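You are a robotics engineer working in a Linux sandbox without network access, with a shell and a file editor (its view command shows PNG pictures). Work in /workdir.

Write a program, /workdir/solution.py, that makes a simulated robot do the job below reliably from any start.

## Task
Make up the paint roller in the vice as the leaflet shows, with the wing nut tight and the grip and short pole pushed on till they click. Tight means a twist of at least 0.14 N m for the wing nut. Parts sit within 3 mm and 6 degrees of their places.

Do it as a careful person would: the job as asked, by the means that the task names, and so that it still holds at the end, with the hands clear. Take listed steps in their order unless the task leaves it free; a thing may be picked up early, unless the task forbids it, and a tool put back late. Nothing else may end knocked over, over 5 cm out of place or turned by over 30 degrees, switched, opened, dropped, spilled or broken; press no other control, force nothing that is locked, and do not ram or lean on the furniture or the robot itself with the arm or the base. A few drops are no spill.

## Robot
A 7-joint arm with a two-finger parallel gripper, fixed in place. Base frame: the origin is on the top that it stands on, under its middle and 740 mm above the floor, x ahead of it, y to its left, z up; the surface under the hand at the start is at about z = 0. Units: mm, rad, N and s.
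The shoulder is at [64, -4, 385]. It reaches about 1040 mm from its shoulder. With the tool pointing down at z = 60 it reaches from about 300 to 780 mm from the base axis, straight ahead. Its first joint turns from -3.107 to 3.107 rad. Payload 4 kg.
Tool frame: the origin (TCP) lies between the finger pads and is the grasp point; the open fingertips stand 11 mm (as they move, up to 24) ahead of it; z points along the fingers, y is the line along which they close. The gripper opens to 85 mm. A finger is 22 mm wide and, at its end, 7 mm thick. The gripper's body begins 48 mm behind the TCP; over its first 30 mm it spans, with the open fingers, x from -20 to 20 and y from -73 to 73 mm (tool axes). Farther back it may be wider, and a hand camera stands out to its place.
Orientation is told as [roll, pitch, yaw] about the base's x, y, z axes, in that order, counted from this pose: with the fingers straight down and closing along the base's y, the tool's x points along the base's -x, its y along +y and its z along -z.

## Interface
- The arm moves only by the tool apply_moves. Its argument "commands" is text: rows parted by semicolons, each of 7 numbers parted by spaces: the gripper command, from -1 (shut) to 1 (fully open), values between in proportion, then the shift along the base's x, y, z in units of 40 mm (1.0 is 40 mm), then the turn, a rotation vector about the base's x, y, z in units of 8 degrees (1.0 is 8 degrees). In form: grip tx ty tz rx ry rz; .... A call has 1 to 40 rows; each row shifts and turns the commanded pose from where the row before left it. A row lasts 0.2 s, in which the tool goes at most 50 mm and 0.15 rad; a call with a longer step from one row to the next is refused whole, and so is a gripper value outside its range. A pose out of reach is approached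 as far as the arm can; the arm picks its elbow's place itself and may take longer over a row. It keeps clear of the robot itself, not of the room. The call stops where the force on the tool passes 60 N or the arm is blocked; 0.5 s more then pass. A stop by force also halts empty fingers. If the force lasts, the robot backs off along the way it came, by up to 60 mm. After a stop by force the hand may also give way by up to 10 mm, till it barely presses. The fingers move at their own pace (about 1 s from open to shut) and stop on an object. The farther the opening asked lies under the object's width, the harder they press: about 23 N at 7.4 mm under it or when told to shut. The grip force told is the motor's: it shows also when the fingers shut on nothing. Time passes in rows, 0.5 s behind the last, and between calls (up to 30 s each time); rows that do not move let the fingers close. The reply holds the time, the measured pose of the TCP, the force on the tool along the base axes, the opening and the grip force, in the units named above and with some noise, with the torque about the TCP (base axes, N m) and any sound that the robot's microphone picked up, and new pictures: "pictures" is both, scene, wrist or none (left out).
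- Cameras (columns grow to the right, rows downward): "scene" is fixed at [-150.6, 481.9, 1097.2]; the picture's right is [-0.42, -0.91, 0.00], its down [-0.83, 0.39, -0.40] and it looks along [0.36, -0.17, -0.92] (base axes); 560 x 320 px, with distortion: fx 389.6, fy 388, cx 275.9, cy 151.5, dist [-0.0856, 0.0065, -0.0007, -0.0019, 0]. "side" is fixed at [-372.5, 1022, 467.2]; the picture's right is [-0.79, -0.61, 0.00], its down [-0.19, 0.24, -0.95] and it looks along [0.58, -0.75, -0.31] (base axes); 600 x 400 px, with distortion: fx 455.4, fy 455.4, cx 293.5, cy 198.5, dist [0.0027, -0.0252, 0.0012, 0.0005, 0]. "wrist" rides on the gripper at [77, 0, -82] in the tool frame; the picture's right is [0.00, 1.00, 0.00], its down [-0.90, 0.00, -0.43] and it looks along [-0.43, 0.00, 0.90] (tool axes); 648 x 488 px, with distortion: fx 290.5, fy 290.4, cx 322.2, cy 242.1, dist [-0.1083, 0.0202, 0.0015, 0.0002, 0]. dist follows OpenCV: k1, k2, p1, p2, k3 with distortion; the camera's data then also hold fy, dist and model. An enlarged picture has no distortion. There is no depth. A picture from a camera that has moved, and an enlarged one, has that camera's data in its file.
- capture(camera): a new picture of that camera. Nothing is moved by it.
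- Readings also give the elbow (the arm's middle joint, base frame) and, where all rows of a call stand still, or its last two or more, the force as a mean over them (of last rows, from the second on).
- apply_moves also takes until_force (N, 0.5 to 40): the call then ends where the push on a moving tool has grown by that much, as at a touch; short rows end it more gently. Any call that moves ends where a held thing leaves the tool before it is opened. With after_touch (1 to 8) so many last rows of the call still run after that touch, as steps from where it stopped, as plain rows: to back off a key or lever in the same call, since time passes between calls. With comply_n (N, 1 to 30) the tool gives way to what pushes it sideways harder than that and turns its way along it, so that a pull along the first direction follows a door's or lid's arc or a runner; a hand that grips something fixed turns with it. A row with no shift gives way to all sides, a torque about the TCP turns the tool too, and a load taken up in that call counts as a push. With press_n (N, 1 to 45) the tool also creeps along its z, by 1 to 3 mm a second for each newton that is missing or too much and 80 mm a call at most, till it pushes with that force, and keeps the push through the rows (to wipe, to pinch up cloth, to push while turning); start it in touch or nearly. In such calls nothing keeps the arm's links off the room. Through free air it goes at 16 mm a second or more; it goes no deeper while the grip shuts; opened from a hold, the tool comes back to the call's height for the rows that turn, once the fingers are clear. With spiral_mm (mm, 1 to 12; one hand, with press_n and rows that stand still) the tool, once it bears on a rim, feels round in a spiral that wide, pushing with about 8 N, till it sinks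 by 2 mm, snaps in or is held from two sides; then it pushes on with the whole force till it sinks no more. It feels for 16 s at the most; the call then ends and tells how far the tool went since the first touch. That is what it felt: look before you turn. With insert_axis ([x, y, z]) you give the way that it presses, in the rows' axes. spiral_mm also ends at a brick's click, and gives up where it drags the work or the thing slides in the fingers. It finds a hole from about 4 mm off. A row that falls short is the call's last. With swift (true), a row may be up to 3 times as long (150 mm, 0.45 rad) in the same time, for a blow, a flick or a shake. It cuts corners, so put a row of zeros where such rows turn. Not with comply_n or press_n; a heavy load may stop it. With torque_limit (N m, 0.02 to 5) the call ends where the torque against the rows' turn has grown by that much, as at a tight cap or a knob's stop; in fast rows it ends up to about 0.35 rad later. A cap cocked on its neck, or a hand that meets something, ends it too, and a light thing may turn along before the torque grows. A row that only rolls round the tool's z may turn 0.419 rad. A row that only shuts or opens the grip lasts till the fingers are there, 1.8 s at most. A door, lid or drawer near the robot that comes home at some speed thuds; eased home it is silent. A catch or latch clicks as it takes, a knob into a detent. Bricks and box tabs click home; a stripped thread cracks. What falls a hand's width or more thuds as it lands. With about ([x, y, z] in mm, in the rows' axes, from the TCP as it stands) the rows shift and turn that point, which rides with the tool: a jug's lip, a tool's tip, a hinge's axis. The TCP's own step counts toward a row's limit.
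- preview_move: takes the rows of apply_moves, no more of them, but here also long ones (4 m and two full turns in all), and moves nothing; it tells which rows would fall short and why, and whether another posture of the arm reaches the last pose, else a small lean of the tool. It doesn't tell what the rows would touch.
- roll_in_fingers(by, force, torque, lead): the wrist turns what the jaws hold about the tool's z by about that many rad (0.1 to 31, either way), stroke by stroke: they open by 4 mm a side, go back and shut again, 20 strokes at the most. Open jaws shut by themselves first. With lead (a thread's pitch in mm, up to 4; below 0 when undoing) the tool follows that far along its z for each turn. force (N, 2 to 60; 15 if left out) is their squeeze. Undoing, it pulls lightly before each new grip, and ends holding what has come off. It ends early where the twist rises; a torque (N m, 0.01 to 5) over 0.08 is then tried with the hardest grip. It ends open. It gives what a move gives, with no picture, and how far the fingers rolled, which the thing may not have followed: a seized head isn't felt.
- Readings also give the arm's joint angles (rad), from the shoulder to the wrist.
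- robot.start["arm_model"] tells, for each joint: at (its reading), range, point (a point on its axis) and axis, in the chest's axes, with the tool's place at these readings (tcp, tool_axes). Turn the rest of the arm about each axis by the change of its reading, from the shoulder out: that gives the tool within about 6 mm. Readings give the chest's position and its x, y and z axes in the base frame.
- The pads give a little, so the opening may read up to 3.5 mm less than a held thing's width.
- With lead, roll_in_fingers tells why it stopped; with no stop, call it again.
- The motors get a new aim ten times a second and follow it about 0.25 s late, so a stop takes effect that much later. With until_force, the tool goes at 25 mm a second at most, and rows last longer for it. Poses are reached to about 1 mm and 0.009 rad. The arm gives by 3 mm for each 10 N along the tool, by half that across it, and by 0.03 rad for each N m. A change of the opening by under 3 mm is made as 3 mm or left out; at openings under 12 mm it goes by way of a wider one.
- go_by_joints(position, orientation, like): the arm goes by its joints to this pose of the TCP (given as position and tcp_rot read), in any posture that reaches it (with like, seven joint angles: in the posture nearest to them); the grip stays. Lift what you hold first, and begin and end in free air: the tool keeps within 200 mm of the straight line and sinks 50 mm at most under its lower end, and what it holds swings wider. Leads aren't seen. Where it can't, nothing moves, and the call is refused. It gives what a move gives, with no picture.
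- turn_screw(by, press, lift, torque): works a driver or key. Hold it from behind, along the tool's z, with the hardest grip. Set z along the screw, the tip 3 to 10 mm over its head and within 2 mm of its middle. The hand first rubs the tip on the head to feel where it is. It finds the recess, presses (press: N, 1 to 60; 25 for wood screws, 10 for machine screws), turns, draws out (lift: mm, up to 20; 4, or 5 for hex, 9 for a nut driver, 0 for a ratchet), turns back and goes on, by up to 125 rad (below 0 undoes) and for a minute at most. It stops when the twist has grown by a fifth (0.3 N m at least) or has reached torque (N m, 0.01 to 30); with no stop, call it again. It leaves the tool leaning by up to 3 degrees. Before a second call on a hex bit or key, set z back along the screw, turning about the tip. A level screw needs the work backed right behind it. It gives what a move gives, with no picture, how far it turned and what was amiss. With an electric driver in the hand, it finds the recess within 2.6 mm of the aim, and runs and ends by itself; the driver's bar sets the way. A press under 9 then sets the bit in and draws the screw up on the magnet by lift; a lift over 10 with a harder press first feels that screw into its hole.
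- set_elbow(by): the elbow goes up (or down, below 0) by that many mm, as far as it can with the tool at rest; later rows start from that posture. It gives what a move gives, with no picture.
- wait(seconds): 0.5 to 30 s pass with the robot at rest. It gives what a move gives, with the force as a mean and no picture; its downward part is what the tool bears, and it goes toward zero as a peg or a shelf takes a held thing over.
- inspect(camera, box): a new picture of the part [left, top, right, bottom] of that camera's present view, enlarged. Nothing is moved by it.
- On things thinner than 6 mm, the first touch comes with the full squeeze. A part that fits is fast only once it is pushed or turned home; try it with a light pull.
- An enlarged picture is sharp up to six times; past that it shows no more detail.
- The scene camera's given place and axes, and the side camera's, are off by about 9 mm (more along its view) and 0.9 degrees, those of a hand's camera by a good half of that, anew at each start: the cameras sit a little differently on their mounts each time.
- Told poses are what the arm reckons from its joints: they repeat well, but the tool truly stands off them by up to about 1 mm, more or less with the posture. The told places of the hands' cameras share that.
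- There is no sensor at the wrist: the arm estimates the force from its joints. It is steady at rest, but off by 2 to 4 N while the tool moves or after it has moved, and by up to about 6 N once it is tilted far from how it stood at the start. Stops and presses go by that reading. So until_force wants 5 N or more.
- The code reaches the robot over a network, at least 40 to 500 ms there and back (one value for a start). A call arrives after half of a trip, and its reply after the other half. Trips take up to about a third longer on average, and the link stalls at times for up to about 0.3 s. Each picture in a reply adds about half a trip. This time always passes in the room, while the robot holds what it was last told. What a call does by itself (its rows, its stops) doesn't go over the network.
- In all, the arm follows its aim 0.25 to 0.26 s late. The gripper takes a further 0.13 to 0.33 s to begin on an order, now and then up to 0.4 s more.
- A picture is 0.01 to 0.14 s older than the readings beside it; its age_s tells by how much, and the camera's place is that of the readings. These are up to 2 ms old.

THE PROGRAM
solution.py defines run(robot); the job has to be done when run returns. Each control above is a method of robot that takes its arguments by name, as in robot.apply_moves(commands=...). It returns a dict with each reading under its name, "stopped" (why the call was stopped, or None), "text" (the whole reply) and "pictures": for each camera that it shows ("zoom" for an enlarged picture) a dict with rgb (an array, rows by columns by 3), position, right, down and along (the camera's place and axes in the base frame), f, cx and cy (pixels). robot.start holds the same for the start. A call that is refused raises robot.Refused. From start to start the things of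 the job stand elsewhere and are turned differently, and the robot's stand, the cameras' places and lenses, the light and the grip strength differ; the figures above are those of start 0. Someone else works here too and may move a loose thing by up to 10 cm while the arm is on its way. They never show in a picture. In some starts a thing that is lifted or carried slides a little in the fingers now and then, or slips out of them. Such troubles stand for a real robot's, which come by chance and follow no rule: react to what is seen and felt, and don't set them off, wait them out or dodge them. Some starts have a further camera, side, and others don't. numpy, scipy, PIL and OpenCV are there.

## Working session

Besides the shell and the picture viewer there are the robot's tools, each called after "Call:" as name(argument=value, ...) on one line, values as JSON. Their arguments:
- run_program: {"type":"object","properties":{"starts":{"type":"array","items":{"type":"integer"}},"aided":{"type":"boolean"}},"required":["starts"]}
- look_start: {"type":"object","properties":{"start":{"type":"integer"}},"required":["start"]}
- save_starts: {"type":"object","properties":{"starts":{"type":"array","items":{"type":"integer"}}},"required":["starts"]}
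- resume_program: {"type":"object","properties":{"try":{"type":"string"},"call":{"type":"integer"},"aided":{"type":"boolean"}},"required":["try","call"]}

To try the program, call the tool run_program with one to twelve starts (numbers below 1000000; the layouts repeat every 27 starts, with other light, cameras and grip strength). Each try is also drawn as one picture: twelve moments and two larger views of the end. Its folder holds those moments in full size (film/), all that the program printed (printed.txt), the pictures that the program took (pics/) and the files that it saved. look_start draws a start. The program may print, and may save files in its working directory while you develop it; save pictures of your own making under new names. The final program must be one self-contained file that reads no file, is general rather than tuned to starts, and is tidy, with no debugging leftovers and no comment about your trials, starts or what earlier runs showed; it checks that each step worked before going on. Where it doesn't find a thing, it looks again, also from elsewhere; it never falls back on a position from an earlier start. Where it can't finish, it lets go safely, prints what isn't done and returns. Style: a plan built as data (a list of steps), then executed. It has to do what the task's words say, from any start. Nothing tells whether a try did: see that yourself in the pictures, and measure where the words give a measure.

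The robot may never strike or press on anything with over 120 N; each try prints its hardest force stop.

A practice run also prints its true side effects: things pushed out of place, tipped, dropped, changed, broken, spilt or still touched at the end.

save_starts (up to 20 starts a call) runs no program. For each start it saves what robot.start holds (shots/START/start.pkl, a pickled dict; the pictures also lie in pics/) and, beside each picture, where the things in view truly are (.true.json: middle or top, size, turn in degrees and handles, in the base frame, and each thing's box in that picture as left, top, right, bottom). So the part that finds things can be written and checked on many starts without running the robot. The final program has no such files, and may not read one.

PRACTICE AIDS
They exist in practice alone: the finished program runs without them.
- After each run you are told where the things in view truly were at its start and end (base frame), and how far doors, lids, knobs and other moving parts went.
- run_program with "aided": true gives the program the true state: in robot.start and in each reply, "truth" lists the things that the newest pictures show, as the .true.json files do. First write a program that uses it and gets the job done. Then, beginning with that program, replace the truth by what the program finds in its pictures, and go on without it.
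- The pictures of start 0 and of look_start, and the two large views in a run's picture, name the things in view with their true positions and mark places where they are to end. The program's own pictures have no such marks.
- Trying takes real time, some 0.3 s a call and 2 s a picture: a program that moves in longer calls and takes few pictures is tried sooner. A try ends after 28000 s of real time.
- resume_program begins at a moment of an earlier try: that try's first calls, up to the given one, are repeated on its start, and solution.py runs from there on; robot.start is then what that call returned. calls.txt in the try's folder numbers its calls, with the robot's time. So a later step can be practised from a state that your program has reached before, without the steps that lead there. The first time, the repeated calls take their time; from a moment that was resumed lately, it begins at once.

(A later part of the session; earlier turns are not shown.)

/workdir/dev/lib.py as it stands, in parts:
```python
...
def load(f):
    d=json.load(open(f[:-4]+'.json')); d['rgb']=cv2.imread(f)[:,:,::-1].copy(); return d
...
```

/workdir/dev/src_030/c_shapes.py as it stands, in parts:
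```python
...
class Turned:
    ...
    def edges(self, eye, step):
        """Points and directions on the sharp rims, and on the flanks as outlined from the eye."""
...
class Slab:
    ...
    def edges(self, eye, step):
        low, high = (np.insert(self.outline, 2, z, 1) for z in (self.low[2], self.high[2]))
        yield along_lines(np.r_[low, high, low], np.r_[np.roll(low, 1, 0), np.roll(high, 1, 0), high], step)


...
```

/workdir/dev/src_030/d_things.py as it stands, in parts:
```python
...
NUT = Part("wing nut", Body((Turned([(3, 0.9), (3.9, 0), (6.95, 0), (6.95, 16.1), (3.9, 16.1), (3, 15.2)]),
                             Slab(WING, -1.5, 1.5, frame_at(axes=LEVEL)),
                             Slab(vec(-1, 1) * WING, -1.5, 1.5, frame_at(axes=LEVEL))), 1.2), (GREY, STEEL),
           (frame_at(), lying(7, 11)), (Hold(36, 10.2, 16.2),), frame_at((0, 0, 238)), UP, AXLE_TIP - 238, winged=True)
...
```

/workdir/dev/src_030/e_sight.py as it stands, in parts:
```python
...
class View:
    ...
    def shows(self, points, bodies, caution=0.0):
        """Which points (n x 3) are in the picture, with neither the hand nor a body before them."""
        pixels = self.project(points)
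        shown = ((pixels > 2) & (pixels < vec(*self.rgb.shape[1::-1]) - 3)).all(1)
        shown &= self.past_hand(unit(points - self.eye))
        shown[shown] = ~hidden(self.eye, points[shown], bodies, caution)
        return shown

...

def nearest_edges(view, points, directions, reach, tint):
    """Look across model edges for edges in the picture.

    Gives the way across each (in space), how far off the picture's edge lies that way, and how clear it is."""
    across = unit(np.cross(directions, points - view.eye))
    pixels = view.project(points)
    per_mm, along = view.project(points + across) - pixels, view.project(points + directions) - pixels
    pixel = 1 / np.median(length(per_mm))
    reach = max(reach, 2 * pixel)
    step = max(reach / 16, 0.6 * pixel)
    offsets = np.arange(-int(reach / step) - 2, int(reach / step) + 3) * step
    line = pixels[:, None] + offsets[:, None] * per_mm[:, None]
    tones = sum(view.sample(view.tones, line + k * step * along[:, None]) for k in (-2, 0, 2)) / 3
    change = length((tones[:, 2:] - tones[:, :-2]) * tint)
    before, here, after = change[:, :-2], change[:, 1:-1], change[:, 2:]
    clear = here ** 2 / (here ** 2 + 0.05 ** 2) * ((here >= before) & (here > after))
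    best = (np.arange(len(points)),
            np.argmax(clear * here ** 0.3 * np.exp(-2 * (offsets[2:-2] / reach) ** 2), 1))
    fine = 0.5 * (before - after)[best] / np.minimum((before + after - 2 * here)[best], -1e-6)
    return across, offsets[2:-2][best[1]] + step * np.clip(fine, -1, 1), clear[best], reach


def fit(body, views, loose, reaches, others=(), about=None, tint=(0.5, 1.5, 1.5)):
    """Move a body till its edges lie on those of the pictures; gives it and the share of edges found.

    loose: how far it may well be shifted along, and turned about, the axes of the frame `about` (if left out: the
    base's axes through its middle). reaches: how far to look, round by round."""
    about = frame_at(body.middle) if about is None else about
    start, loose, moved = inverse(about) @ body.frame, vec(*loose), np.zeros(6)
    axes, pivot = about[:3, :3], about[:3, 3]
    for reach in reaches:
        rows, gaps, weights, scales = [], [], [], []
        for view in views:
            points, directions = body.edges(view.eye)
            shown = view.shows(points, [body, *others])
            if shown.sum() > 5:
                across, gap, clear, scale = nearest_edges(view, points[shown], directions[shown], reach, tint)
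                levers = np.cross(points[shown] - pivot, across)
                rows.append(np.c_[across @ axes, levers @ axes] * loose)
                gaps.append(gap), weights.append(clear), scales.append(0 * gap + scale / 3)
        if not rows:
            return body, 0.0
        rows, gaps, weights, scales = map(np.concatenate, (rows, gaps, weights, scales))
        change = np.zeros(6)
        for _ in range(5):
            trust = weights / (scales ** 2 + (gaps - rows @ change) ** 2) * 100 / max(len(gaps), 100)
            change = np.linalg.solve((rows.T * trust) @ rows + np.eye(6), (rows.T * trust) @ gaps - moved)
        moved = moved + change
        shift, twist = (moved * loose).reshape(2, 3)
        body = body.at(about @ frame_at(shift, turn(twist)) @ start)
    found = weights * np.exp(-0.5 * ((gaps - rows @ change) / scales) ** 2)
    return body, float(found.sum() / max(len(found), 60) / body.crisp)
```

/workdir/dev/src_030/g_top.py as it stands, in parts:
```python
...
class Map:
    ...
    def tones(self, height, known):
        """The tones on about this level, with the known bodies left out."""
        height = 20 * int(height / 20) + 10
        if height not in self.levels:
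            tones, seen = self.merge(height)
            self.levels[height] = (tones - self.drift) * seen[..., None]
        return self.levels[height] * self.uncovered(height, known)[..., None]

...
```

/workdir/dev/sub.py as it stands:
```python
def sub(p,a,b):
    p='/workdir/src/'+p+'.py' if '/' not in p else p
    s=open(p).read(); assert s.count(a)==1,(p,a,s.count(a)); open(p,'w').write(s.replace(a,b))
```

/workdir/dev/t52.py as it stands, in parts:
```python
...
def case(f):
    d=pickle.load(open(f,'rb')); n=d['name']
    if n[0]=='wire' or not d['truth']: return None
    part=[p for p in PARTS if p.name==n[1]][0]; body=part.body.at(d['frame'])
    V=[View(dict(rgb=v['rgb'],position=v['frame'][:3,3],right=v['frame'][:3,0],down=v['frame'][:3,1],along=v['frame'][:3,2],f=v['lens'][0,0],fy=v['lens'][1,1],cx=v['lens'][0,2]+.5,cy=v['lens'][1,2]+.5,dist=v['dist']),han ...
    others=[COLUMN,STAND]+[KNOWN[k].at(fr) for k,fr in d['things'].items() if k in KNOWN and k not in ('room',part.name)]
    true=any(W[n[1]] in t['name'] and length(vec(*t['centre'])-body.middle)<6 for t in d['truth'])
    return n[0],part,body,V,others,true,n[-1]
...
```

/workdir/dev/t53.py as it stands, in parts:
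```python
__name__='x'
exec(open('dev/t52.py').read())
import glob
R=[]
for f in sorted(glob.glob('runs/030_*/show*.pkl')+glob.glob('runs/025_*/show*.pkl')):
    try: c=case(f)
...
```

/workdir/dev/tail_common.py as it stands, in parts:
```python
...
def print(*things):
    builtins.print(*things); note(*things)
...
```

```bash
cd /workdir && cat > dev/t54.py <<'EOF'
import pickle,numpy as np
R=pickle.load(open('dev/chance.pkl','rb'))
def old(r): return r['F'].sum()/max(len(r['F']),60)/r['crisp']
def new1(r):
    n=max(len(r['F']),60); f=r['F'].sum()/n; c=r['C'].mean(1).sum()/n
    return (f-c)/(1-c)/r['crisp']
def new2(r):
    n=max(len(r['F']),60); return (r['F']*(1-r['C'].mean(1))).sum()/n/r['crisp']
def new3(r):
    n=max(len(r['F']),60); f=r['F'].sum()/n; c=r['C'].mean(1).sum()/n
    return (f-c)/r['crisp']
for fn in (old,new1,new3):
    print('=====',fn.__name__)
    G={}
    for r in R: G.setdefault((r['kind'],r['part'].split()[-1]),([],[]))[0 if r['true'] else 1].append((round(float(fn(r)),2),r['f'].split('start')[1][:-4].replace('/show','/')))
    for k,(t,f) in sorted(G.items()):
        print(k,len(t),'low',*[f'{a}:{b}' for a,b in sorted(t)[:3]],'med',np.median([s for s,_ in t]) if t else None,'| false',*[f'{a}:{b}' for a,b in sorted(f)[::-1][:4]])
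EOF
python3 dev/t54.py
```

```text
===== old
('confirm', 'grip') 16 low 0.56:56/053 0.64:33/042 0.64:58/025 med 0.71 | false
('confirm', 'hub') 41 low 0.7:31/033 0.78:60/012 0.79:36/012 med 0.83 | false 0.01:56/028
('confirm', 'nut') 36 low 0.29:37/033 0.57:55/032 0.59:62/021 med 0.65 | false 0.58:63/028 0.57:63/031 0.57:63/030 0.56:63/029
('confirm', 'pole') 14 low 0.64:55/039 0.65:62/028 0.67:33/048 med 0.72 | false
('confirm', 'sleeve') 21 low 0.71:60/015 0.76:62/015 0.77:33/032 med 0.83 | false
('confirm', 'spacer') 24 low 0.77:27/009 0.77:60/009 0.78:33/009 med 0.805 | false 0.28:40/019 0.13:37/009 0.03:40/009
('examine', 'grip') 62 low 0.44:34/003 0.49:62/003 0.5:33/003 med 0.67 | false
('examine', 'hub') 80 low 0.48:32/074 0.51:32/042 0.52:56/004 med 0.67 | false
('examine', 'nut') 56 low 0.33:32/108 0.34:32/027 0.34:32/045 med 0.56 | false 0.55:36/035 0.53:63/012 0.39:32/060 0.36:34/040
('examine', 'pole') 64 low 0.58:56/041 0.6:63/002 0.61:62/002 med 0.73 | false
('examine', 'sleeve') 29 low 0.6:33/011 0.6:34/001 0.6:54/001 med 0.68 | false 0.36:35/065 0.35:35/029 0.35:27/064 0.35:27/052
('examine', 'spacer') 26 low 0.41:56/006 0.43:32/006 0.48:33/016 med 0.62 | false 0.32:56/009 0.22:56/007 0.21:56/010 0.13:56/011
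('in hand', 'grip') 13 low 0.62:62/026 0.65:33/043 0.65:55/037 med 0.68 | false
('in hand', 'hub') 42 low 0.63:36/013 0.68:36/019 0.68:62/019 med 0.81 | false
('in hand', 'nut') 16 low 0.65:55/033 0.69:33/039 0.69:62/022 med 0.735 | false
('in hand', 'pole') 13 low 0.64:62/029 0.65:64/031 0.68:64/032 med 0.77 | false
('in hand', 'sleeve') 18 low 0.6:62/016 0.61:57/016 0.64:58/016 med 0.7 | false
('in hand', 'spacer') 22 low 0.58:36/010 0.7:31/019 0.7:58/010 med 0.76 | false
('seat', 'grip') 12 low 0.78:38/031 0.78:58/027 0.78:61/029 med 0.8 | false 0.26:59/026 0.2:57/026 0.19:29/036 0.15:38/026
('seat', 'hub') 40 low 0.76:33/031 0.76:60/014 0.78:62/014 med 0.84 | false 0.22:31/028 0.16:33/022 0.15:29/013
('seat', 'nut') 30 low 0.7:64/025 0.71:55/035 0.72:55/034 med 0.78 | false 0.41:36/026 0.39:40/043 0.39:36/024 0.37:36/028
('seat', 'pole') 12 low 0.64:33/050 0.67:55/041 0.67:60/030 med 0.76 | false 0.13:38/033 0.1:33/046
('seat', 'sleeve') 17 low 0.65:62/017 0.66:33/034 0.67:36/017 med 0.74 | false 0.33:27/080 0.32:35/071 0.3:32/081 0.3:32/049
('seat', 'spacer') 20 low 0.72:33/020 0.73:57/011 0.78:62/011 med 0.82 | false 0.37:40/018 0.27:31/010 0.17:27/010 0.12:33/010
===== new1
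('confirm', 'grip') 16 low 0.5:56/053 0.53:61/027 0.54:59/025 med 0.635 | false
('confirm', 'hub') 41 low 0.66:31/033 0.73:36/012 0.73:61/014 med 0.8 | false 0.0:56/028
('confirm', 'nut') 36 low 0.08:37/033 0.48:55/032 0.55:34/049 med 0.59 | false 0.09:63/029 0.08:63/030 0.07:63/032 0.07:63/031
('confirm', 'pole') 14 low 0.54:55/039 0.56:33/048 0.56:61/030 med 0.615 | false
('confirm', 'sleeve') 21 low 0.64:60/015 0.68:36/015 0.7:54/015 med 0.75 | false
('confirm', 'spacer') 24 low 0.74:60/009 0.74:61/009 0.75:27/009 med 0.78 | false 0.08:40/019 -0.0:40/009 -0.01:37/009
('examine', 'grip') 62 low 0.25:34/003 0.35:34/020 0.35:63/003 med 0.595 | false
('examine', 'hub') 80 low 0.37:59/005 0.39:32/074 0.39:34/005 med 0.62 | false
('examine', 'nut') 56 low 0.13:32/027 0.13:32/045 0.13:32/062 med 0.53 | false 0.19:36/035 0.18:63/012 0.16:56/046 0.16:56/013
('examine', 'pole') 64 low 0.43:63/002 0.5:56/041 0.52:33/047 med 0.63 | false
('examine', 'sleeve') 29 low 0.43:63/001 0.44:34/001 0.45:54/001 med 0.58 | false 0.27:35/065 0.25:35/029 0.23:27/064 0.22:35/019
('examine', 'spacer') 26 low 0.34:32/006 0.34:56/006 0.42:34/006 med 0.54 | false 0.23:56/009 0.14:56/007 0.12:56/010 0.09:56/011
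('in hand', 'grip') 13 low 0.58:55/037 0.58:62/026 0.59:64/028 med 0.63 | false
('in hand', 'hub') 42 low 0.56:36/013 0.59:36/019 0.62:62/019 med 0.75 | false
('in hand', 'nut') 16 low 0.58:59/022 0.59:55/033 0.6:61/024 med 0.6699999999999999 | false
('in hand', 'pole') 13 low 0.58:64/031 0.59:62/029 0.62:64/032 med 0.7 | false
('in hand', 'sleeve') 18 low 0.44:61/018 0.48:57/016 0.5:62/016 med 0.5700000000000001 | false
('in hand', 'spacer') 22 low 0.5:36/010 0.64:31/019 0.65:63/015 med 0.705 | false
('seat', 'grip') 12 low 0.7:61/029 0.75:54/028 0.76:38/031 med 0.775 | false 0.08:29/036 0.07:59/026 0.07:57/026 0.04:38/026
('seat', 'hub') 40 low 0.7:60/014 0.71:33/031 0.73:59/014 med 0.79 | false 0.07:33/022 0.07:31/028 0.07:29/013
('seat', 'nut') 30 low 0.58:64/025 0.63:55/035 0.67:55/034 med 0.715 | false 0.23:36/026 0.19:40/041 0.19:34/031 0.18:36/028
('seat', 'pole') 12 low 0.59:33/050 0.6:55/041 0.61:60/030 med 0.68 | false 0.04:33/046 0.02:38/033
('seat', 'sleeve') 17 low 0.56:36/017 0.59:62/017 0.6:33/034 med 0.63 | false 0.15:32/081 0.11:35/060 0.11:32/017 0.1:35/071
('seat', 'spacer') 20 low 0.7:33/020 0.71:57/011 0.76:36/011 med 0.8 | false 0.18:40/018 0.08:31/010 0.06:33/010 0.04:40/020
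===== new3
('confirm', 'grip') 16 low 0.33:59/025 0.33:61/027 0.44:56/053 med 0.53 | false
('confirm', 'hub') 41 low 0.47:61/014 0.54:59/012 0.54:63/017 med 0.66 | false 0.0:56/028
('confirm', 'nut') 36 low 0.06:37/033 0.4:55/032 0.43:37/031 med 0.505 | false 0.04:63/032 0.04:63/030 0.04:63/029 0.03:63/031
('confirm', 'pole') 14 low 0.43:61/030 0.47:33/048 0.47:55/039 med 0.55 | false
('confirm', 'sleeve') 21 low 0.58:36/015 0.58:60/015 0.62:54/015 med 0.66 | false
('confirm', 'spacer') 24 low 0.62:61/009 0.63:31/018 0.64:54/009 med 0.7 | false 0.06:40/019 -0.0:40/009 -0.01:37/009
('examine', 'grip') 62 low 0.19:34/003 0.22:63/003 0.26:34/020 med 0.505 | false
('examine', 'hub') 80 low 0.26:59/005 0.3:34/005 0.32:32/005 med 0.54 | false
('examine', 'nut') 56 low 0.1:32/027 0.1:32/045 0.1:32/062 med 0.485 | false 0.16:56/046 0.14:56/035 0.14:56/017 0.14:56/013
('examine', 'pole') 64 low 0.34:63/002 0.44:56/041 0.45:32/040 med 0.53 | false
('examine', 'sleeve') 29 low 0.34:63/001 0.37:34/001 0.39:54/001 med 0.54 | false 0.25:35/065 0.23:35/029 0.21:27/064 0.2:35/019
('examine', 'spacer') 26 low 0.29:32/006 0.3:56/006 0.35:63/006 med 0.47 | false 0.21:56/009 0.13:56/007 0.1:56/010 0.09:56/011
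('in hand', 'grip') 13 low 0.44:61/028 0.46:54/026 0.48:54/027 med 0.52 | false
('in hand', 'hub') 42 low 0.44:61/015 0.46:36/013 0.46:36/019 med 0.575 | false
('in hand', 'nut') 16 low 0.37:59/022 0.39:61/024 0.5:55/033 med 0.555 | false
('in hand', 'pole') 13 low 0.51:64/031 0.55:61/031 0.55:62/029 med 0.61 | false
('in hand', 'sleeve') 18 low 0.36:61/018 0.41:57/016 0.41:63/021 med 0.48 | false
('in hand', 'spacer') 22 low 0.42:36/010 0.49:61/012 0.52:61/010 med 0.595 | false
('seat', 'grip') 12 low 0.5:61/029 0.62:54/028 0.62:65/035 med 0.69 | false 0.07:29/036 0.06:59/026 0.06:57/026 0.04:38/026
('seat', 'hub') 40 low 0.49:61/016 0.5:59/014 0.51:37/022 med 0.63 | false 0.07:33/022 0.06:31/028 0.06:29/013
('seat', 'nut') 30 low 0.41:64/025 0.47:61/026 0.48:61/025 med 0.585 | false 0.17:36/026 0.15:40/041 0.15:34/031 0.14:36/028
('seat', 'pole') 12 low 0.55:33/050 0.55:55/041 0.55:60/030 med 0.625 | false 0.04:33/046 0.02:38/033
('seat', 'sleeve') 17 low 0.49:36/017 0.51:63/022 0.53:61/019 med 0.57 | false 0.14:32/081 0.1:35/060 0.1:32/017 0.09:27/091
('seat', 'spacer') 20 low 0.65:36/011 0.66:33/020 0.66:57/011 med 0.725 | false 0.14:40/018 0.06:33/010 0.06:31/010 0.04:27/010
```

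```bash
cd /workdir && cat dev/shw.py; python3 - <<'EOF'
import cv2,numpy as np
fs=['025_start34/show003','030_start63/show003','030_start59/show005','030_start56/show009','030_start56/show006','025_start32/show027']
ims=[cv2.imread(f'runs/{f}.jpg') for f in fs]
ims=[cv2.resize(np.hstack([i,0*i])[:,:1296],(864,325)) for i in ims]
cv2.imwrite('pics/m.png',np.vstack([np.hstack(ims[i:i+2]) for i in range(0,6,2)]))
EOF
```

```text
import sys,cv2,numpy as np
run=sys.argv[1]; w=int(sys.argv[2]); ims=[]
for k in sys.argv[3:]:
    i=cv2.imread(f'/workdir/runs/{run}/show{int(k):03d}.jpg') if k[0]!='p' else cv2.resize(cv2.imread(__import__('glob').glob(f'/workdir/runs/{run}/pics/{int(k[1:]):03d}_*.png')[0]),(648,488))
    for j in range(0,i.shape[1],648):
        t=cv2.resize(i[:,j:j+648],(w,w*3//4),interpolation=cv2.INTER_AREA); cv2.putText(t,k,(4,20),0,0.7,(255,255,0),2); ims.append(t)
n=min(len(ims),1950//w)
while len(ims)%n: ims.append(ims[0]*0)
cv2.imwrite('/workdir/pics/m.png',np.vstack([np.hstack(ims[i:i+n]) for i in range(0,len(ims),n)]))
```

View /workdir/pics/m.png

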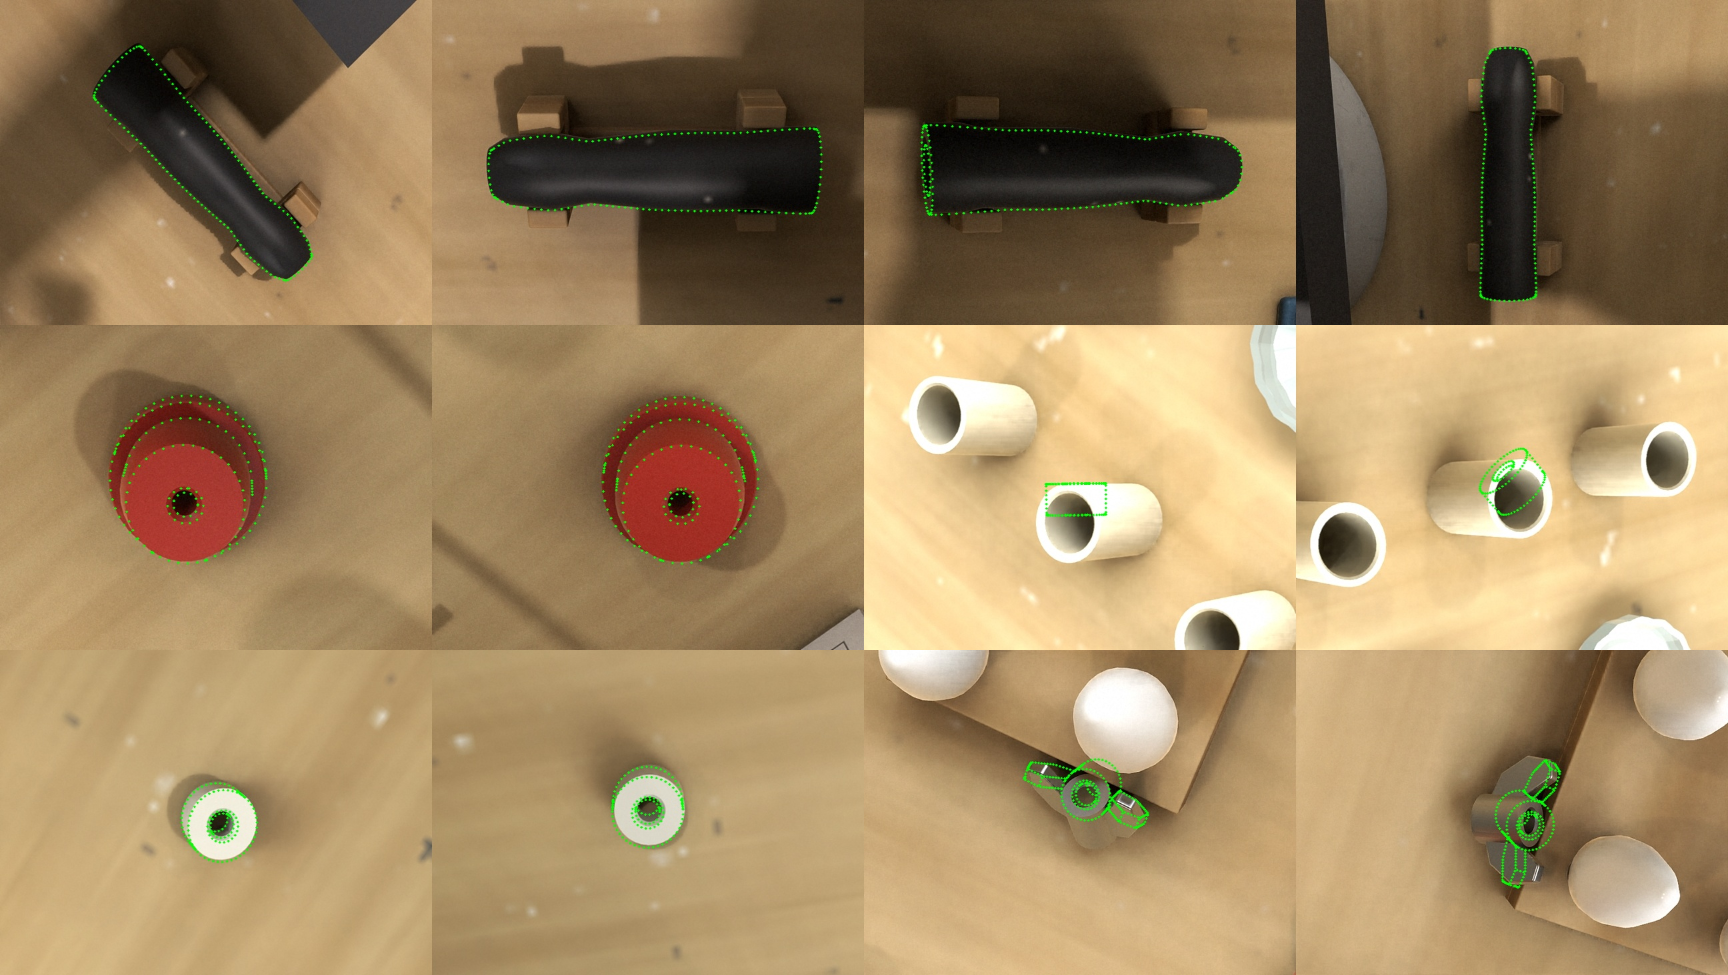

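```bash
cd /workdir && python3 - <<'EOF'
exec(open('dev/sub.py').read())
sub('e_sight','''    before, here, after = change[:, :-2], change[:, 1:-1], change[:, 2:]
    clear = here ** 2 / (here ** 2 + 0.05 ** 2) * ((here >= before) & (here > after))
''','''    before, here, after = change[:, :-2], change[:, 1:-1], change[:, 2:]
    grain = np.maximum(FLOOR, DARK * np.exp(-tones[:, 2:-2, 0]))
    clear = here ** 2 / (here ** 2 + grain ** 2) * ((here >= before) & (here > after))
''')
sub('e_sight','''def nearest_edges(view''','''FLOOR, DARK = 0.05, 0


def nearest_edges(view''')
sub('e_sight','''    for reach in reaches:
        rows, gaps, weights, scales = [], [], [], []
        for view in views:
            points, directions = body.edges(view.eye)
            shown = view.shows(points, [body, *others])
            if shown.sum() > 5:
                across, gap, clear, scale = nearest_edges(view, points[shown], directions[shown], reach, tint)
                levers = np.cross(points[shown] - pivot, across)
                rows.append(np.c_[across @ axes, levers @ axes] * loose)
                gaps.append(gap), weights.append(clear), scales.append(0 * gap + scale / 3)
''','''    for reach in reaches:
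        rows, gaps, weights, scales, chance = [], [], [], [], 0.0
        for view in views:
            points, directions = body.edges(view.eye)
            shown = view.shows(points, [body, *others])
            points, directions = points[shown], directions[shown]
            if len(points) > 5:
                across, gap, clear, scale = nearest_edges(view, points, directions, reach, tint)
                rows.append(np.c_[across @ axes, np.cross(points - pivot, across) @ axes] * loose)
                gaps.append(gap), weights.append(clear), scales.append(0 * gap + scale)
                for beside in (-5, -2.5, 2.5, 5) if reach == reaches[-1] else ():
                    chance += edges_found(*nearest_edges(view, points + beside * reach * across, directions, reach, tint)[1:]) / 4
''')
sub('e_sight','''    found = weights * np.exp(-0.5 * ((gaps - rows @ change) / scales) ** 2)
    return body, float(found.sum() / max(len(found), 60) / body.crisp)
''','''    found = edges_found(gaps - rows @ change, weights, scales)
    return body, float((found - chance) / (max(len(gaps), 60) - chance) / body.crisp)
''')
sub('e_sight','''fine, -1, 1), clear[best], reach
''','''fine, -1, 1), clear[best], reach / 3


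def edges_found(gaps, clear, tolerance):
    return np.sum(clear * np.exp(-0.5 * (gaps / tolerance) ** 2))
''')
sub('e_sight','''Gives the way across each (in space), how far off the picture's edge lies that way, and how clear it is."""''',
'''Gives the way across each (in space), how far off the picture's edge lies that way, how clear it is, and how far
    off counts as near."""''')
sub('e_sight','''gives it and the share of edges found.
''','''gives it and the share of edges found beyond chance.
''')
EOF
cat > dev/t55.py <<'EOF'
__name__='x'
exec(open('dev/t52.py').read())
import glob
FLOOR,DARK=map(float,sys.argv[1:3])
G={}
for f in sorted(glob.glob('runs/030_*/show*.pkl')+glob.glob('runs/025_*/show*.pkl')):
    c=case(f)
    if not c: continue
    kind,part,body,V,others,true,s=c
    if '025_start32' in f and part is NUT: continue
    s=fit(body,V,(1,1,.3,0,0,.02),(1.5,0.8 if kind=='in hand' else 1),others)[1]
    G.setdefault((kind,part.name.split()[-1]),([],[]))[0 if true else 1].append((round(s,2),f.split('start')[1][:-4].replace('/show','/')))
print('=====',FLOOR,DARK)
for k,(t,f) in sorted(G.items()):
    print(k,len(t),'low',*[f'{a}:{b}' for a,b in sorted(t)[:3]],'med',round(np.median([s for s,_ in t]),2) if t else None,'| false',*[f'{a}:{b}' for a,b in sorted(f)[::-1][:3]])
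EOF
(python3 dev/t55.py 0.05 0 > dev/o1.txt; python3 dev/t55.py 0.04 5 >> dev/o1.txt) & (python3 dev/t55.py 0.05 3.5 > dev/o2.txt; python3 dev/t55.py 0.03 3.5 >> dev/o2.txt); wait; cat dev/o1.txt dev/o2.txt | grep -v "^('seat'\|^('confirm', '[hps]"
```

```text
===== 0.05 0.0
('confirm', 'grip') 16 low 0.51:56/053 0.54:59/025 0.54:61/027 med 0.65 | false
('confirm', 'nut') 36 low 0.08:37/033 0.49:55/032 0.55:34/049 med 0.59 | false 0.1:63/032 0.09:63/029 0.08:63/033
('examine', 'grip') 62 low 0.38:32/057 0.39:63/003 0.44:34/003 med 0.65 | false
('examine', 'hub') 80 low 0.44:32/074 0.46:59/005 0.48:32/005 med 0.75 | false
('examine', 'nut') 48 low 0.29:34/036 0.36:34/022 0.39:63/007 med 0.55 | false 0.18:63/012 0.17:56/046 0.17:36/035
('examine', 'pole') 64 low 0.55:33/047 0.57:63/002 0.58:57/027 med 0.66 | false
('examine', 'sleeve') 29 low 0.45:34/001 0.45:63/001 0.47:54/001 med 0.64 | false 0.28:35/065 0.25:35/029 0.24:35/019
('examine', 'spacer') 26 low 0.42:56/006 0.43:32/006 0.45:34/006 med 0.63 | false 0.23:56/009 0.14:56/007 0.12:56/010
('in hand', 'grip') 13 low 0.59:33/043 0.59:55/037 0.59:64/028 med 0.63 | false
('in hand', 'hub') 42 low 0.56:36/013 0.59:36/019 0.62:62/019 med 0.74 | false
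('in hand', 'nut') 16 low 0.59:55/033 0.6:59/022 0.6:61/024 med 0.67 | false
('in hand', 'pole') 13 low 0.58:64/031 0.6:62/029 0.6:64/032 med 0.68 | false
('in hand', 'sleeve') 18 low 0.47:57/016 0.48:61/018 0.48:63/021 med 0.56 | false
('in hand', 'spacer') 22 low 0.53:36/010 0.65:31/019 0.65:61/010 med 0.7 | false
===== 0.04 5.0
('confirm', 'grip') 16 low 0.35:33/042 0.37:55/036 0.38:59/025 med 0.48 | false
('confirm', 'nut') 36 low 0.07:37/033 0.35:55/032 0.5:33/038 med 0.58 | false 0.05:63/031 0.05:63/030 0.05:63/028
('examine', 'grip') 62 low 0.32:63/003 0.33:34/003 0.36:34/020 med 0.48 | false
('examine', 'hub') 80 low 0.45:32/074 0.47:59/005 0.48:32/005 med 0.74 | false
('examine', 'nut') 48 low 0.3:34/036 0.37:34/022 0.39:63/007 med 0.54 | false 0.18:56/046 0.17:56/033 0.17:56/013
('examine', 'pole') 64 low 0.32:33/047 0.42:33/002 0.44:33/012 med 0.55 | false
('examine', 'sleeve') 29 low 0.52:34/001 0.52:63/001 0.53:54/001 med 0.7 | false 0.28:35/065 0.26:35/029 0.25:35/019
('examine', 'spacer') 26 low 0.43:56/006 0.46:32/006 0.47:34/006 med 0.65 | false 0.24:56/009 0.16:56/007 0.12:56/010
('in hand', 'grip') 13 low 0.4:33/043 0.48:55/037 0.48:60/026 med 0.57 | false
('in hand', 'hub') 42 low 0.54:36/013 0.58:62/019 0.6:36/019 med 0.7 | false
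('in hand', 'nut') 16 low 0.53:33/039 0.54:59/022 0.54:61/024 med 0.59 | false
('in hand', 'pole') 13 low 0.54:64/031 0.57:54/030 0.58:62/029 med 0.65 | false
('in hand', 'sleeve') 18 low 0.49:57/016 0.5:62/016 0.52:33/033 med 0.59 | false
('in hand', 'spacer') 22 low 0.55:64/010 0.58:29/010 0.58:31/019 med 0.68 | false
===== 0.05 3.5
('confirm', 'grip') 16 low 0.46:33/042 0.46:55/036 0.48:59/025 med 0.57 | false
('confirm', 'nut') 36 low 0.08:37/033 0.45:55/032 0.55:34/049 med 0.59 | false 0.08:63/030 0.07:63/028 0.06:63/031
('examine', 'grip') 62 low 0.37:63/003 0.39:34/003 0.41:34/020 med 0.57 | false
('examine', 'hub') 80 low 0.46:32/074 0.47:59/005 0.49:32/005 med 0.76 | false
('examine', 'nut') 48 low 0.29:34/036 0.36:34/022 0.39:63/007 med 0.55 | false 0.17:56/046 0.16:56/033 0.16:56/013
('examine', 'pole') 64 low 0.4:33/047 0.5:33/002 0.52:33/012 med 0.61 | false
('examine', 'sleeve') 29 low 0.48:34/001 0.48:63/001 0.5:54/001 med 0.66 | false 0.28:35/065 0.25:35/029 0.24:35/019
('examine', 'spacer') 26 low 0.42:56/006 0.44:32/006 0.45:34/006 med 0.63 | false 0.23:56/009 0.14:56/007 0.12:56/010
('in hand', 'grip') 13 low 0.49:33/043 0.56:55/037 0.56:60/026 med 0.61 | false
('in hand', 'hub') 42 low 0.56:36/013 0.6:62/019 0.61:36/019 med 0.72 | false
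('in hand', 'nut') 16 low 0.57:61/024 0.59:33/039 0.59:55/033 med 0.63 | false
('in hand', 'pole') 13 low 0.58:64/031 0.6:62/029 0.6:64/032 med 0.68 | false
('in hand', 'sleeve') 18 low 0.48:62/016 0.49:57/016 0.51:61/018 med 0.56 | false
('in hand', 'spacer') 22 low 0.53:36/010 0.62:31/019 0.62:64/010 med 0.68 | false
===== 0.03 3.5
('confirm', 'grip') 16 low 0.46:33/042 0.46:55/036 0.47:59/025 med 0.57 | false
('confirm', 'nut') 36 low 0.1:37/033 0.45:55/032 0.59:33/038 med 0.63 | false 0.07:63/030 0.07:63/026 0.06:63/031
('examine', 'grip') 62 low 0.36:63/003 0.38:34/003 0.41:34/020 med 0.56 | false
('examine', 'hub') 80 low 0.43:32/074 0.45:59/005 0.48:32/005 med 0.77 | false
('examine', 'nut') 48 low 0.31:34/036 0.37:34/022 0.39:63/007 med 0.59 | false 0.19:56/013 0.18:56/037 0.17:56/047
('examine', 'pole') 64 low 0.4:33/047 0.5:33/002 0.51:33/012 med 0.61 | false
('examine', 'sleeve') 29 low 0.53:63/001 0.55:34/001 0.56:54/001 med 0.78 | false 0.28:35/065 0.27:35/029 0.26:35/019
('examine', 'spacer') 26 low 0.45:56/006 0.47:32/006 0.48:63/006 med 0.7 | false 0.24:56/009 0.17:56/007 0.13:56/010
('in hand', 'grip') 13 low 0.49:33/043 0.55:55/037 0.56:60/026 med 0.61 | false
('in hand', 'hub') 42 low 0.55:36/013 0.61:36/019 0.62:62/019 med 0.72 | false
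('in hand', 'nut') 16 low 0.6:59/022 0.6:61/024 0.61:55/033 med 0.66 | false
('in hand', 'pole') 13 low 0.6:64/032 0.61:54/030 0.61:62/029 med 0.69 | false
('in hand', 'sleeve') 18 low 0.58:61/018 0.59:57/016 0.6:62/016 med 0.67 | false
('in hand', 'spacer') 22 low 0.64:64/010 0.65:31/019 0.68:29/010 med 0.74 | false
```

```bash
cd /workdir && (python3 dev/t55.py 0.03 0 > dev/o1.txt) & (cd /workdir; python3 dev/t55.py 0.022 1.5 > dev/o2.txt); wait; cd /workdir; cat dev/o1.txt dev/o2.txt
```

```text
===== 0.03 0.0
('confirm', 'grip') 16 low 0.5:59/025 0.54:56/053 0.54:61/027 med 0.67 | false
('confirm', 'hub') 41 low 0.68:31/033 0.75:61/014 0.76:36/012 med 0.84 | false 0.0:56/028
('confirm', 'nut') 36 low 0.11:37/033 0.58:55/032 0.61:37/031 med 0.65 | false 0.13:63/032 0.11:63/033 0.11:63/029
('confirm', 'pole') 14 low 0.53:61/030 0.54:55/039 0.55:33/048 med 0.64 | false
('confirm', 'sleeve') 21 low 0.77:60/015 0.79:36/015 0.82:34/016 med 0.86 | false
('confirm', 'spacer') 24 low 0.81:61/009 0.84:27/009 0.84:31/018 med 0.86 | false 0.06:40/019 -0.0:40/009 -0.02:37/009
('examine', 'grip') 62 low 0.33:63/003 0.34:32/057 0.41:34/056 med 0.68 | false
('examine', 'hub') 80 low 0.38:59/005 0.42:32/074 0.45:32/005 med 0.78 | false
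('examine', 'nut') 48 low 0.31:34/036 0.37:34/022 0.39:63/007 med 0.61 | false 0.27:36/035 0.22:63/012 0.18:56/037
('examine', 'pole') 64 low 0.54:63/002 0.55:33/047 0.56:32/104 med 0.67 | false
('examine', 'sleeve') 29 low 0.46:63/001 0.5:34/001 0.5:54/001 med 0.77 | false 0.28:35/065 0.27:35/029 0.27:27/064
('examine', 'spacer') 26 low 0.44:56/006 0.45:32/006 0.47:63/006 med 0.7 | false 0.24:56/009 0.18:56/007 0.12:56/010
('in hand', 'grip') 13 low 0.56:64/028 0.58:55/037 0.6:61/028 med 0.64 | false
('in hand', 'hub') 42 low 0.55:36/013 0.57:36/019 0.64:62/019 med 0.75 | false
('in hand', 'nut') 16 low 0.6:59/022 0.62:55/033 0.62:61/024 med 0.72 | false
('in hand', 'pole') 13 low 0.59:62/029 0.61:64/031 0.61:64/032 med 0.69 | false
('in hand', 'sleeve') 18 low 0.56:61/018 0.58:57/016 0.6:63/021 med 0.68 | false
('in hand', 'spacer') 22 low 0.67:36/010 0.73:63/015 0.75:31/019 med 0.8 | false
('seat', 'grip') 12 low 0.67:61/029 0.74:54/028 0.75:65/035 med 0.8 | false 0.09:57/026 0.09:29/036 0.07:59/026
('seat', 'hub') 40 low 0.73:33/031 0.73:59/014 0.74:60/014 med 0.8 | false 0.1:31/028 0.07:33/022 0.07:29/013
('seat', 'nut') 30 low 0.59:64/025 0.69:55/035 0.72:61/025 med 0.77 | false 0.27:36/026 0.24:34/031 0.22:40/041
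('seat', 'pole') 12 low 0.59:60/030 0.61:33/050 0.61:55/041 med 0.68 | false 0.05:33/046 0.03:38/033
('seat', 'sleeve') 17 low 0.67:33/034 0.67:36/017 0.68:34/026 med 0.73 | false 0.18:32/081 0.14:32/017 0.13:35/060
('seat', 'spacer') 20 low 0.79:33/020 0.82:57/011 0.84:37/019 med 0.88 | false 0.16:40/018 0.13:31/010 0.08:33/010
===== 0.022 1.5
('confirm', 'grip') 16 low 0.54:56/053 0.54:59/025 0.54:61/027 med 0.66 | false
('confirm', 'hub') 41 low 0.66:31/033 0.73:61/014 0.76:34/012 med 0.84 | false 0.0:56/028
('confirm', 'nut') 36 low 0.13:37/033 0.59:37/031 0.61:55/032 med 0.68 | false 0.11:63/032 0.1:63/030 0.09:63/031
('confirm', 'pole') 14 low 0.52:61/030 0.54:33/048 0.54:55/039 med 0.64 | false
('confirm', 'sleeve') 21 low 0.84:60/015 0.85:34/016 0.85:36/015 med 0.92 | false
('confirm', 'spacer') 24 low 0.84:61/009 0.87:31/018 0.87:54/009 med 0.9 | false 0.05:40/019 -0.0:40/009 -0.04:37/009
('examine', 'grip') 62 low 0.34:63/003 0.36:32/057 0.4:34/003 med 0.67 | false
('examine', 'hub') 80 low 0.32:59/005 0.39:32/074 0.42:32/005 med 0.77 | false
('examine', 'nut') 48 low 0.29:34/036 0.35:34/022 0.36:63/007 med 0.62 | false 0.2:63/012 0.2:56/037 0.2:56/013
('examine', 'pole') 64 low 0.53:33/047 0.54:63/002 0.57:32/104 med 0.66 | false
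('examine', 'sleeve') 29 low 0.5:63/001 0.53:54/001 0.54:34/001 med 0.83 | false 0.28:27/064 0.27:35/029 0.26:35/065
('examine', 'spacer') 26 low 0.44:56/006 0.45:32/006 0.47:63/006 med 0.71 | false 0.23:56/009 0.19:56/007 0.13:56/010
('in hand', 'grip') 13 low 0.57:64/028 0.61:55/037 0.61:62/026 med 0.64 | false
('in hand', 'hub') 42 low 0.53:36/013 0.56:36/019 0.66:60/019 med 0.74 | false
('in hand', 'nut') 16 low 0.62:59/022 0.63:61/024 0.64:55/033 med 0.73 | false
('in hand', 'pole') 13 low 0.59:62/029 0.62:64/031 0.64:54/030 med 0.69 | false
('in hand', 'sleeve') 18 low 0.61:61/018 0.67:63/021 0.69:57/016 med 0.74 | false
('in hand', 'spacer') 22 low 0.74:36/010 0.76:63/015 0.77:31/019 med 0.83 | false
('seat', 'grip') 12 low 0.68:61/029 0.76:54/028 0.76:65/035 med 0.8 | false 0.1:57/026 0.1:29/036 0.08:59/026
('seat', 'hub') 40 low 0.7:59/014 0.71:61/016 0.72:33/031 med 0.79 | false 0.11:31/028 0.08:33/022 0.08:29/013
('seat', 'nut') 30 low 0.57:64/025 0.69:55/035 0.72:31/039 med 0.78 | false 0.28:36/026 0.27:34/031 0.22:40/041
('seat', 'pole') 12 low 0.6:60/030 0.61:33/050 0.61:55/041 med 0.68 | false 0.05:33/046 0.02:38/033
('seat', 'sleeve') 17 low 0.69:33/034 0.7:34/026 0.7:60/017 med 0.75 | false 0.19:32/081 0.15:35/060 0.15:32/017
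('seat', 'spacer') 20 low 0.83:33/020 0.86:57/011 0.87:37/019 med 0.9 | false 0.16:40/018 0.12:31/010 0.08:33/010
```

```bash
cd /workdir && cat > dev/t56.py <<'EOF'
__name__='x'
exec(open('dev/t52.py').read())
import glob
FLOOR,DARK=0.035,0
mode=sys.argv[1]
G={}
for f in sorted(glob.glob('runs/030_*/show*.pkl')+glob.glob('runs/025_*/show*.pkl')):
    c=case(f)
    if not c: continue
    kind,part,body,V,others,true,s=c
    if '025_start32' in f and part is NUT or kind!='examine': continue
    if mode=='each': s=np.mean([fit(body,[v],(1,1,0,0,0,.02),(1.5,1),others)[1] for v in V])
    else: s=fit(body,V,(2,2,float(mode),0,0,.05),(2.5,1.5,1),others)[1]
    G.setdefault((kind,part.name.split()[-1]),([],[]))[0 if true else 1].append((round(float(s),2),f.split('start')[1][:-4].replace('/show','/')))
print('=====',mode)
for k,(t,f) in sorted(G.items()):
    print(k,len(t),'low',*[f'{a}:{b}' for a,b in sorted(t)[:4]],'med',round(np.median([s for s,_ in t]),2) if t else None,'| false',*[f'{a}:{b}' for a,b in sorted(f)[::-1][:3]])
EOF
(python3 dev/t56.py each > dev/o1.txt) & (python3 dev/t56.py 1.0 > dev/o2.txt;python3 dev/t56.py 0 >> dev/o2.txt); wait; cat dev/o1.txt dev/o2.txt
```

```text
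===== each
('examine', 'grip') 62 low 0.38:32/057 0.52:63/003 0.54:36/003 0.55:58/003 med 0.74 | false
('examine', 'hub') 80 low 0.55:34/004 0.61:63/005 0.63:63/004 0.65:31/031 med 0.86 | false
('examine', 'nut') 48 low 0.38:34/036 0.48:40/048 0.48:63/007 0.51:34/007 med 0.6 | false 0.21:63/012 0.19:56/013 0.18:56/046
('examine', 'pole') 64 low 0.55:33/047 0.58:33/002 0.58:33/012 0.58:33/024 med 0.7 | false
('examine', 'sleeve') 29 low 0.76:33/011 0.76:33/023 0.76:60/001 0.78:33/001 med 0.82 | false 0.29:35/029 0.28:35/065 0.27:35/019
('examine', 'spacer') 26 low 0.64:33/016 0.76:36/006 0.78:31/006 0.78:33/006 med 0.81 | false 0.24:56/009 0.24:56/007 0.14:56/010
===== 1.0
('examine', 'grip') 62 low 0.37:63/003 0.48:34/020 0.49:59/028 0.5:34/035 med 0.67 | false
('examine', 'hub') 80 low 0.46:59/005 0.48:32/005 0.51:32/074 0.53:34/004 med 0.81 | false
('examine', 'nut') 48 low 0.3:34/036 0.4:34/022 0.44:37/016 0.47:56/043 med 0.6 | false 0.21:63/012 0.2:36/035 0.17:56/047
('examine', 'pole') 64 low 0.59:33/002 0.59:57/027 0.6:32/104 0.6:61/002 med 0.69 | false
('examine', 'sleeve') 29 low 0.47:34/001 0.48:63/001 0.51:34/018 0.51:54/001 med 0.75 | false 0.28:35/065 0.27:35/029 0.25:35/019
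('examine', 'spacer') 26 low 0.45:32/006 0.48:63/006 0.49:56/006 0.53:34/006 med 0.7 | false 0.24:56/009 0.18:56/007 0.12:56/010
===== 0
('examine', 'grip') 62 low 0.25:34/003 0.3:63/003 0.32:34/020 0.36:34/035 med 0.62 | false
('examine', 'hub') 80 low 0.31:59/005 0.39:32/074 0.41:32/005 0.43:32/042 med 0.62 | false
('examine', 'nut') 48 low 0.3:34/036 0.36:34/022 0.38:34/007 0.38:63/007 med 0.58 | false 0.19:63/012 0.17:56/047 0.17:56/013
('examine', 'pole') 64 low 0.41:63/002 0.5:56/041 0.53:33/047 0.53:34/055 med 0.63 | false
('examine', 'sleeve') 29 low 0.45:63/001 0.47:34/001 0.49:54/001 0.51:34/018 med 0.67 | false 0.28:35/065 0.27:35/029 0.26:35/019
('examine', 'spacer') 26 low 0.36:56/006 0.42:32/006 0.43:63/006 0.45:34/006 med 0.57 | false 0.24:56/009 0.19:56/007 0.12:56/010
```

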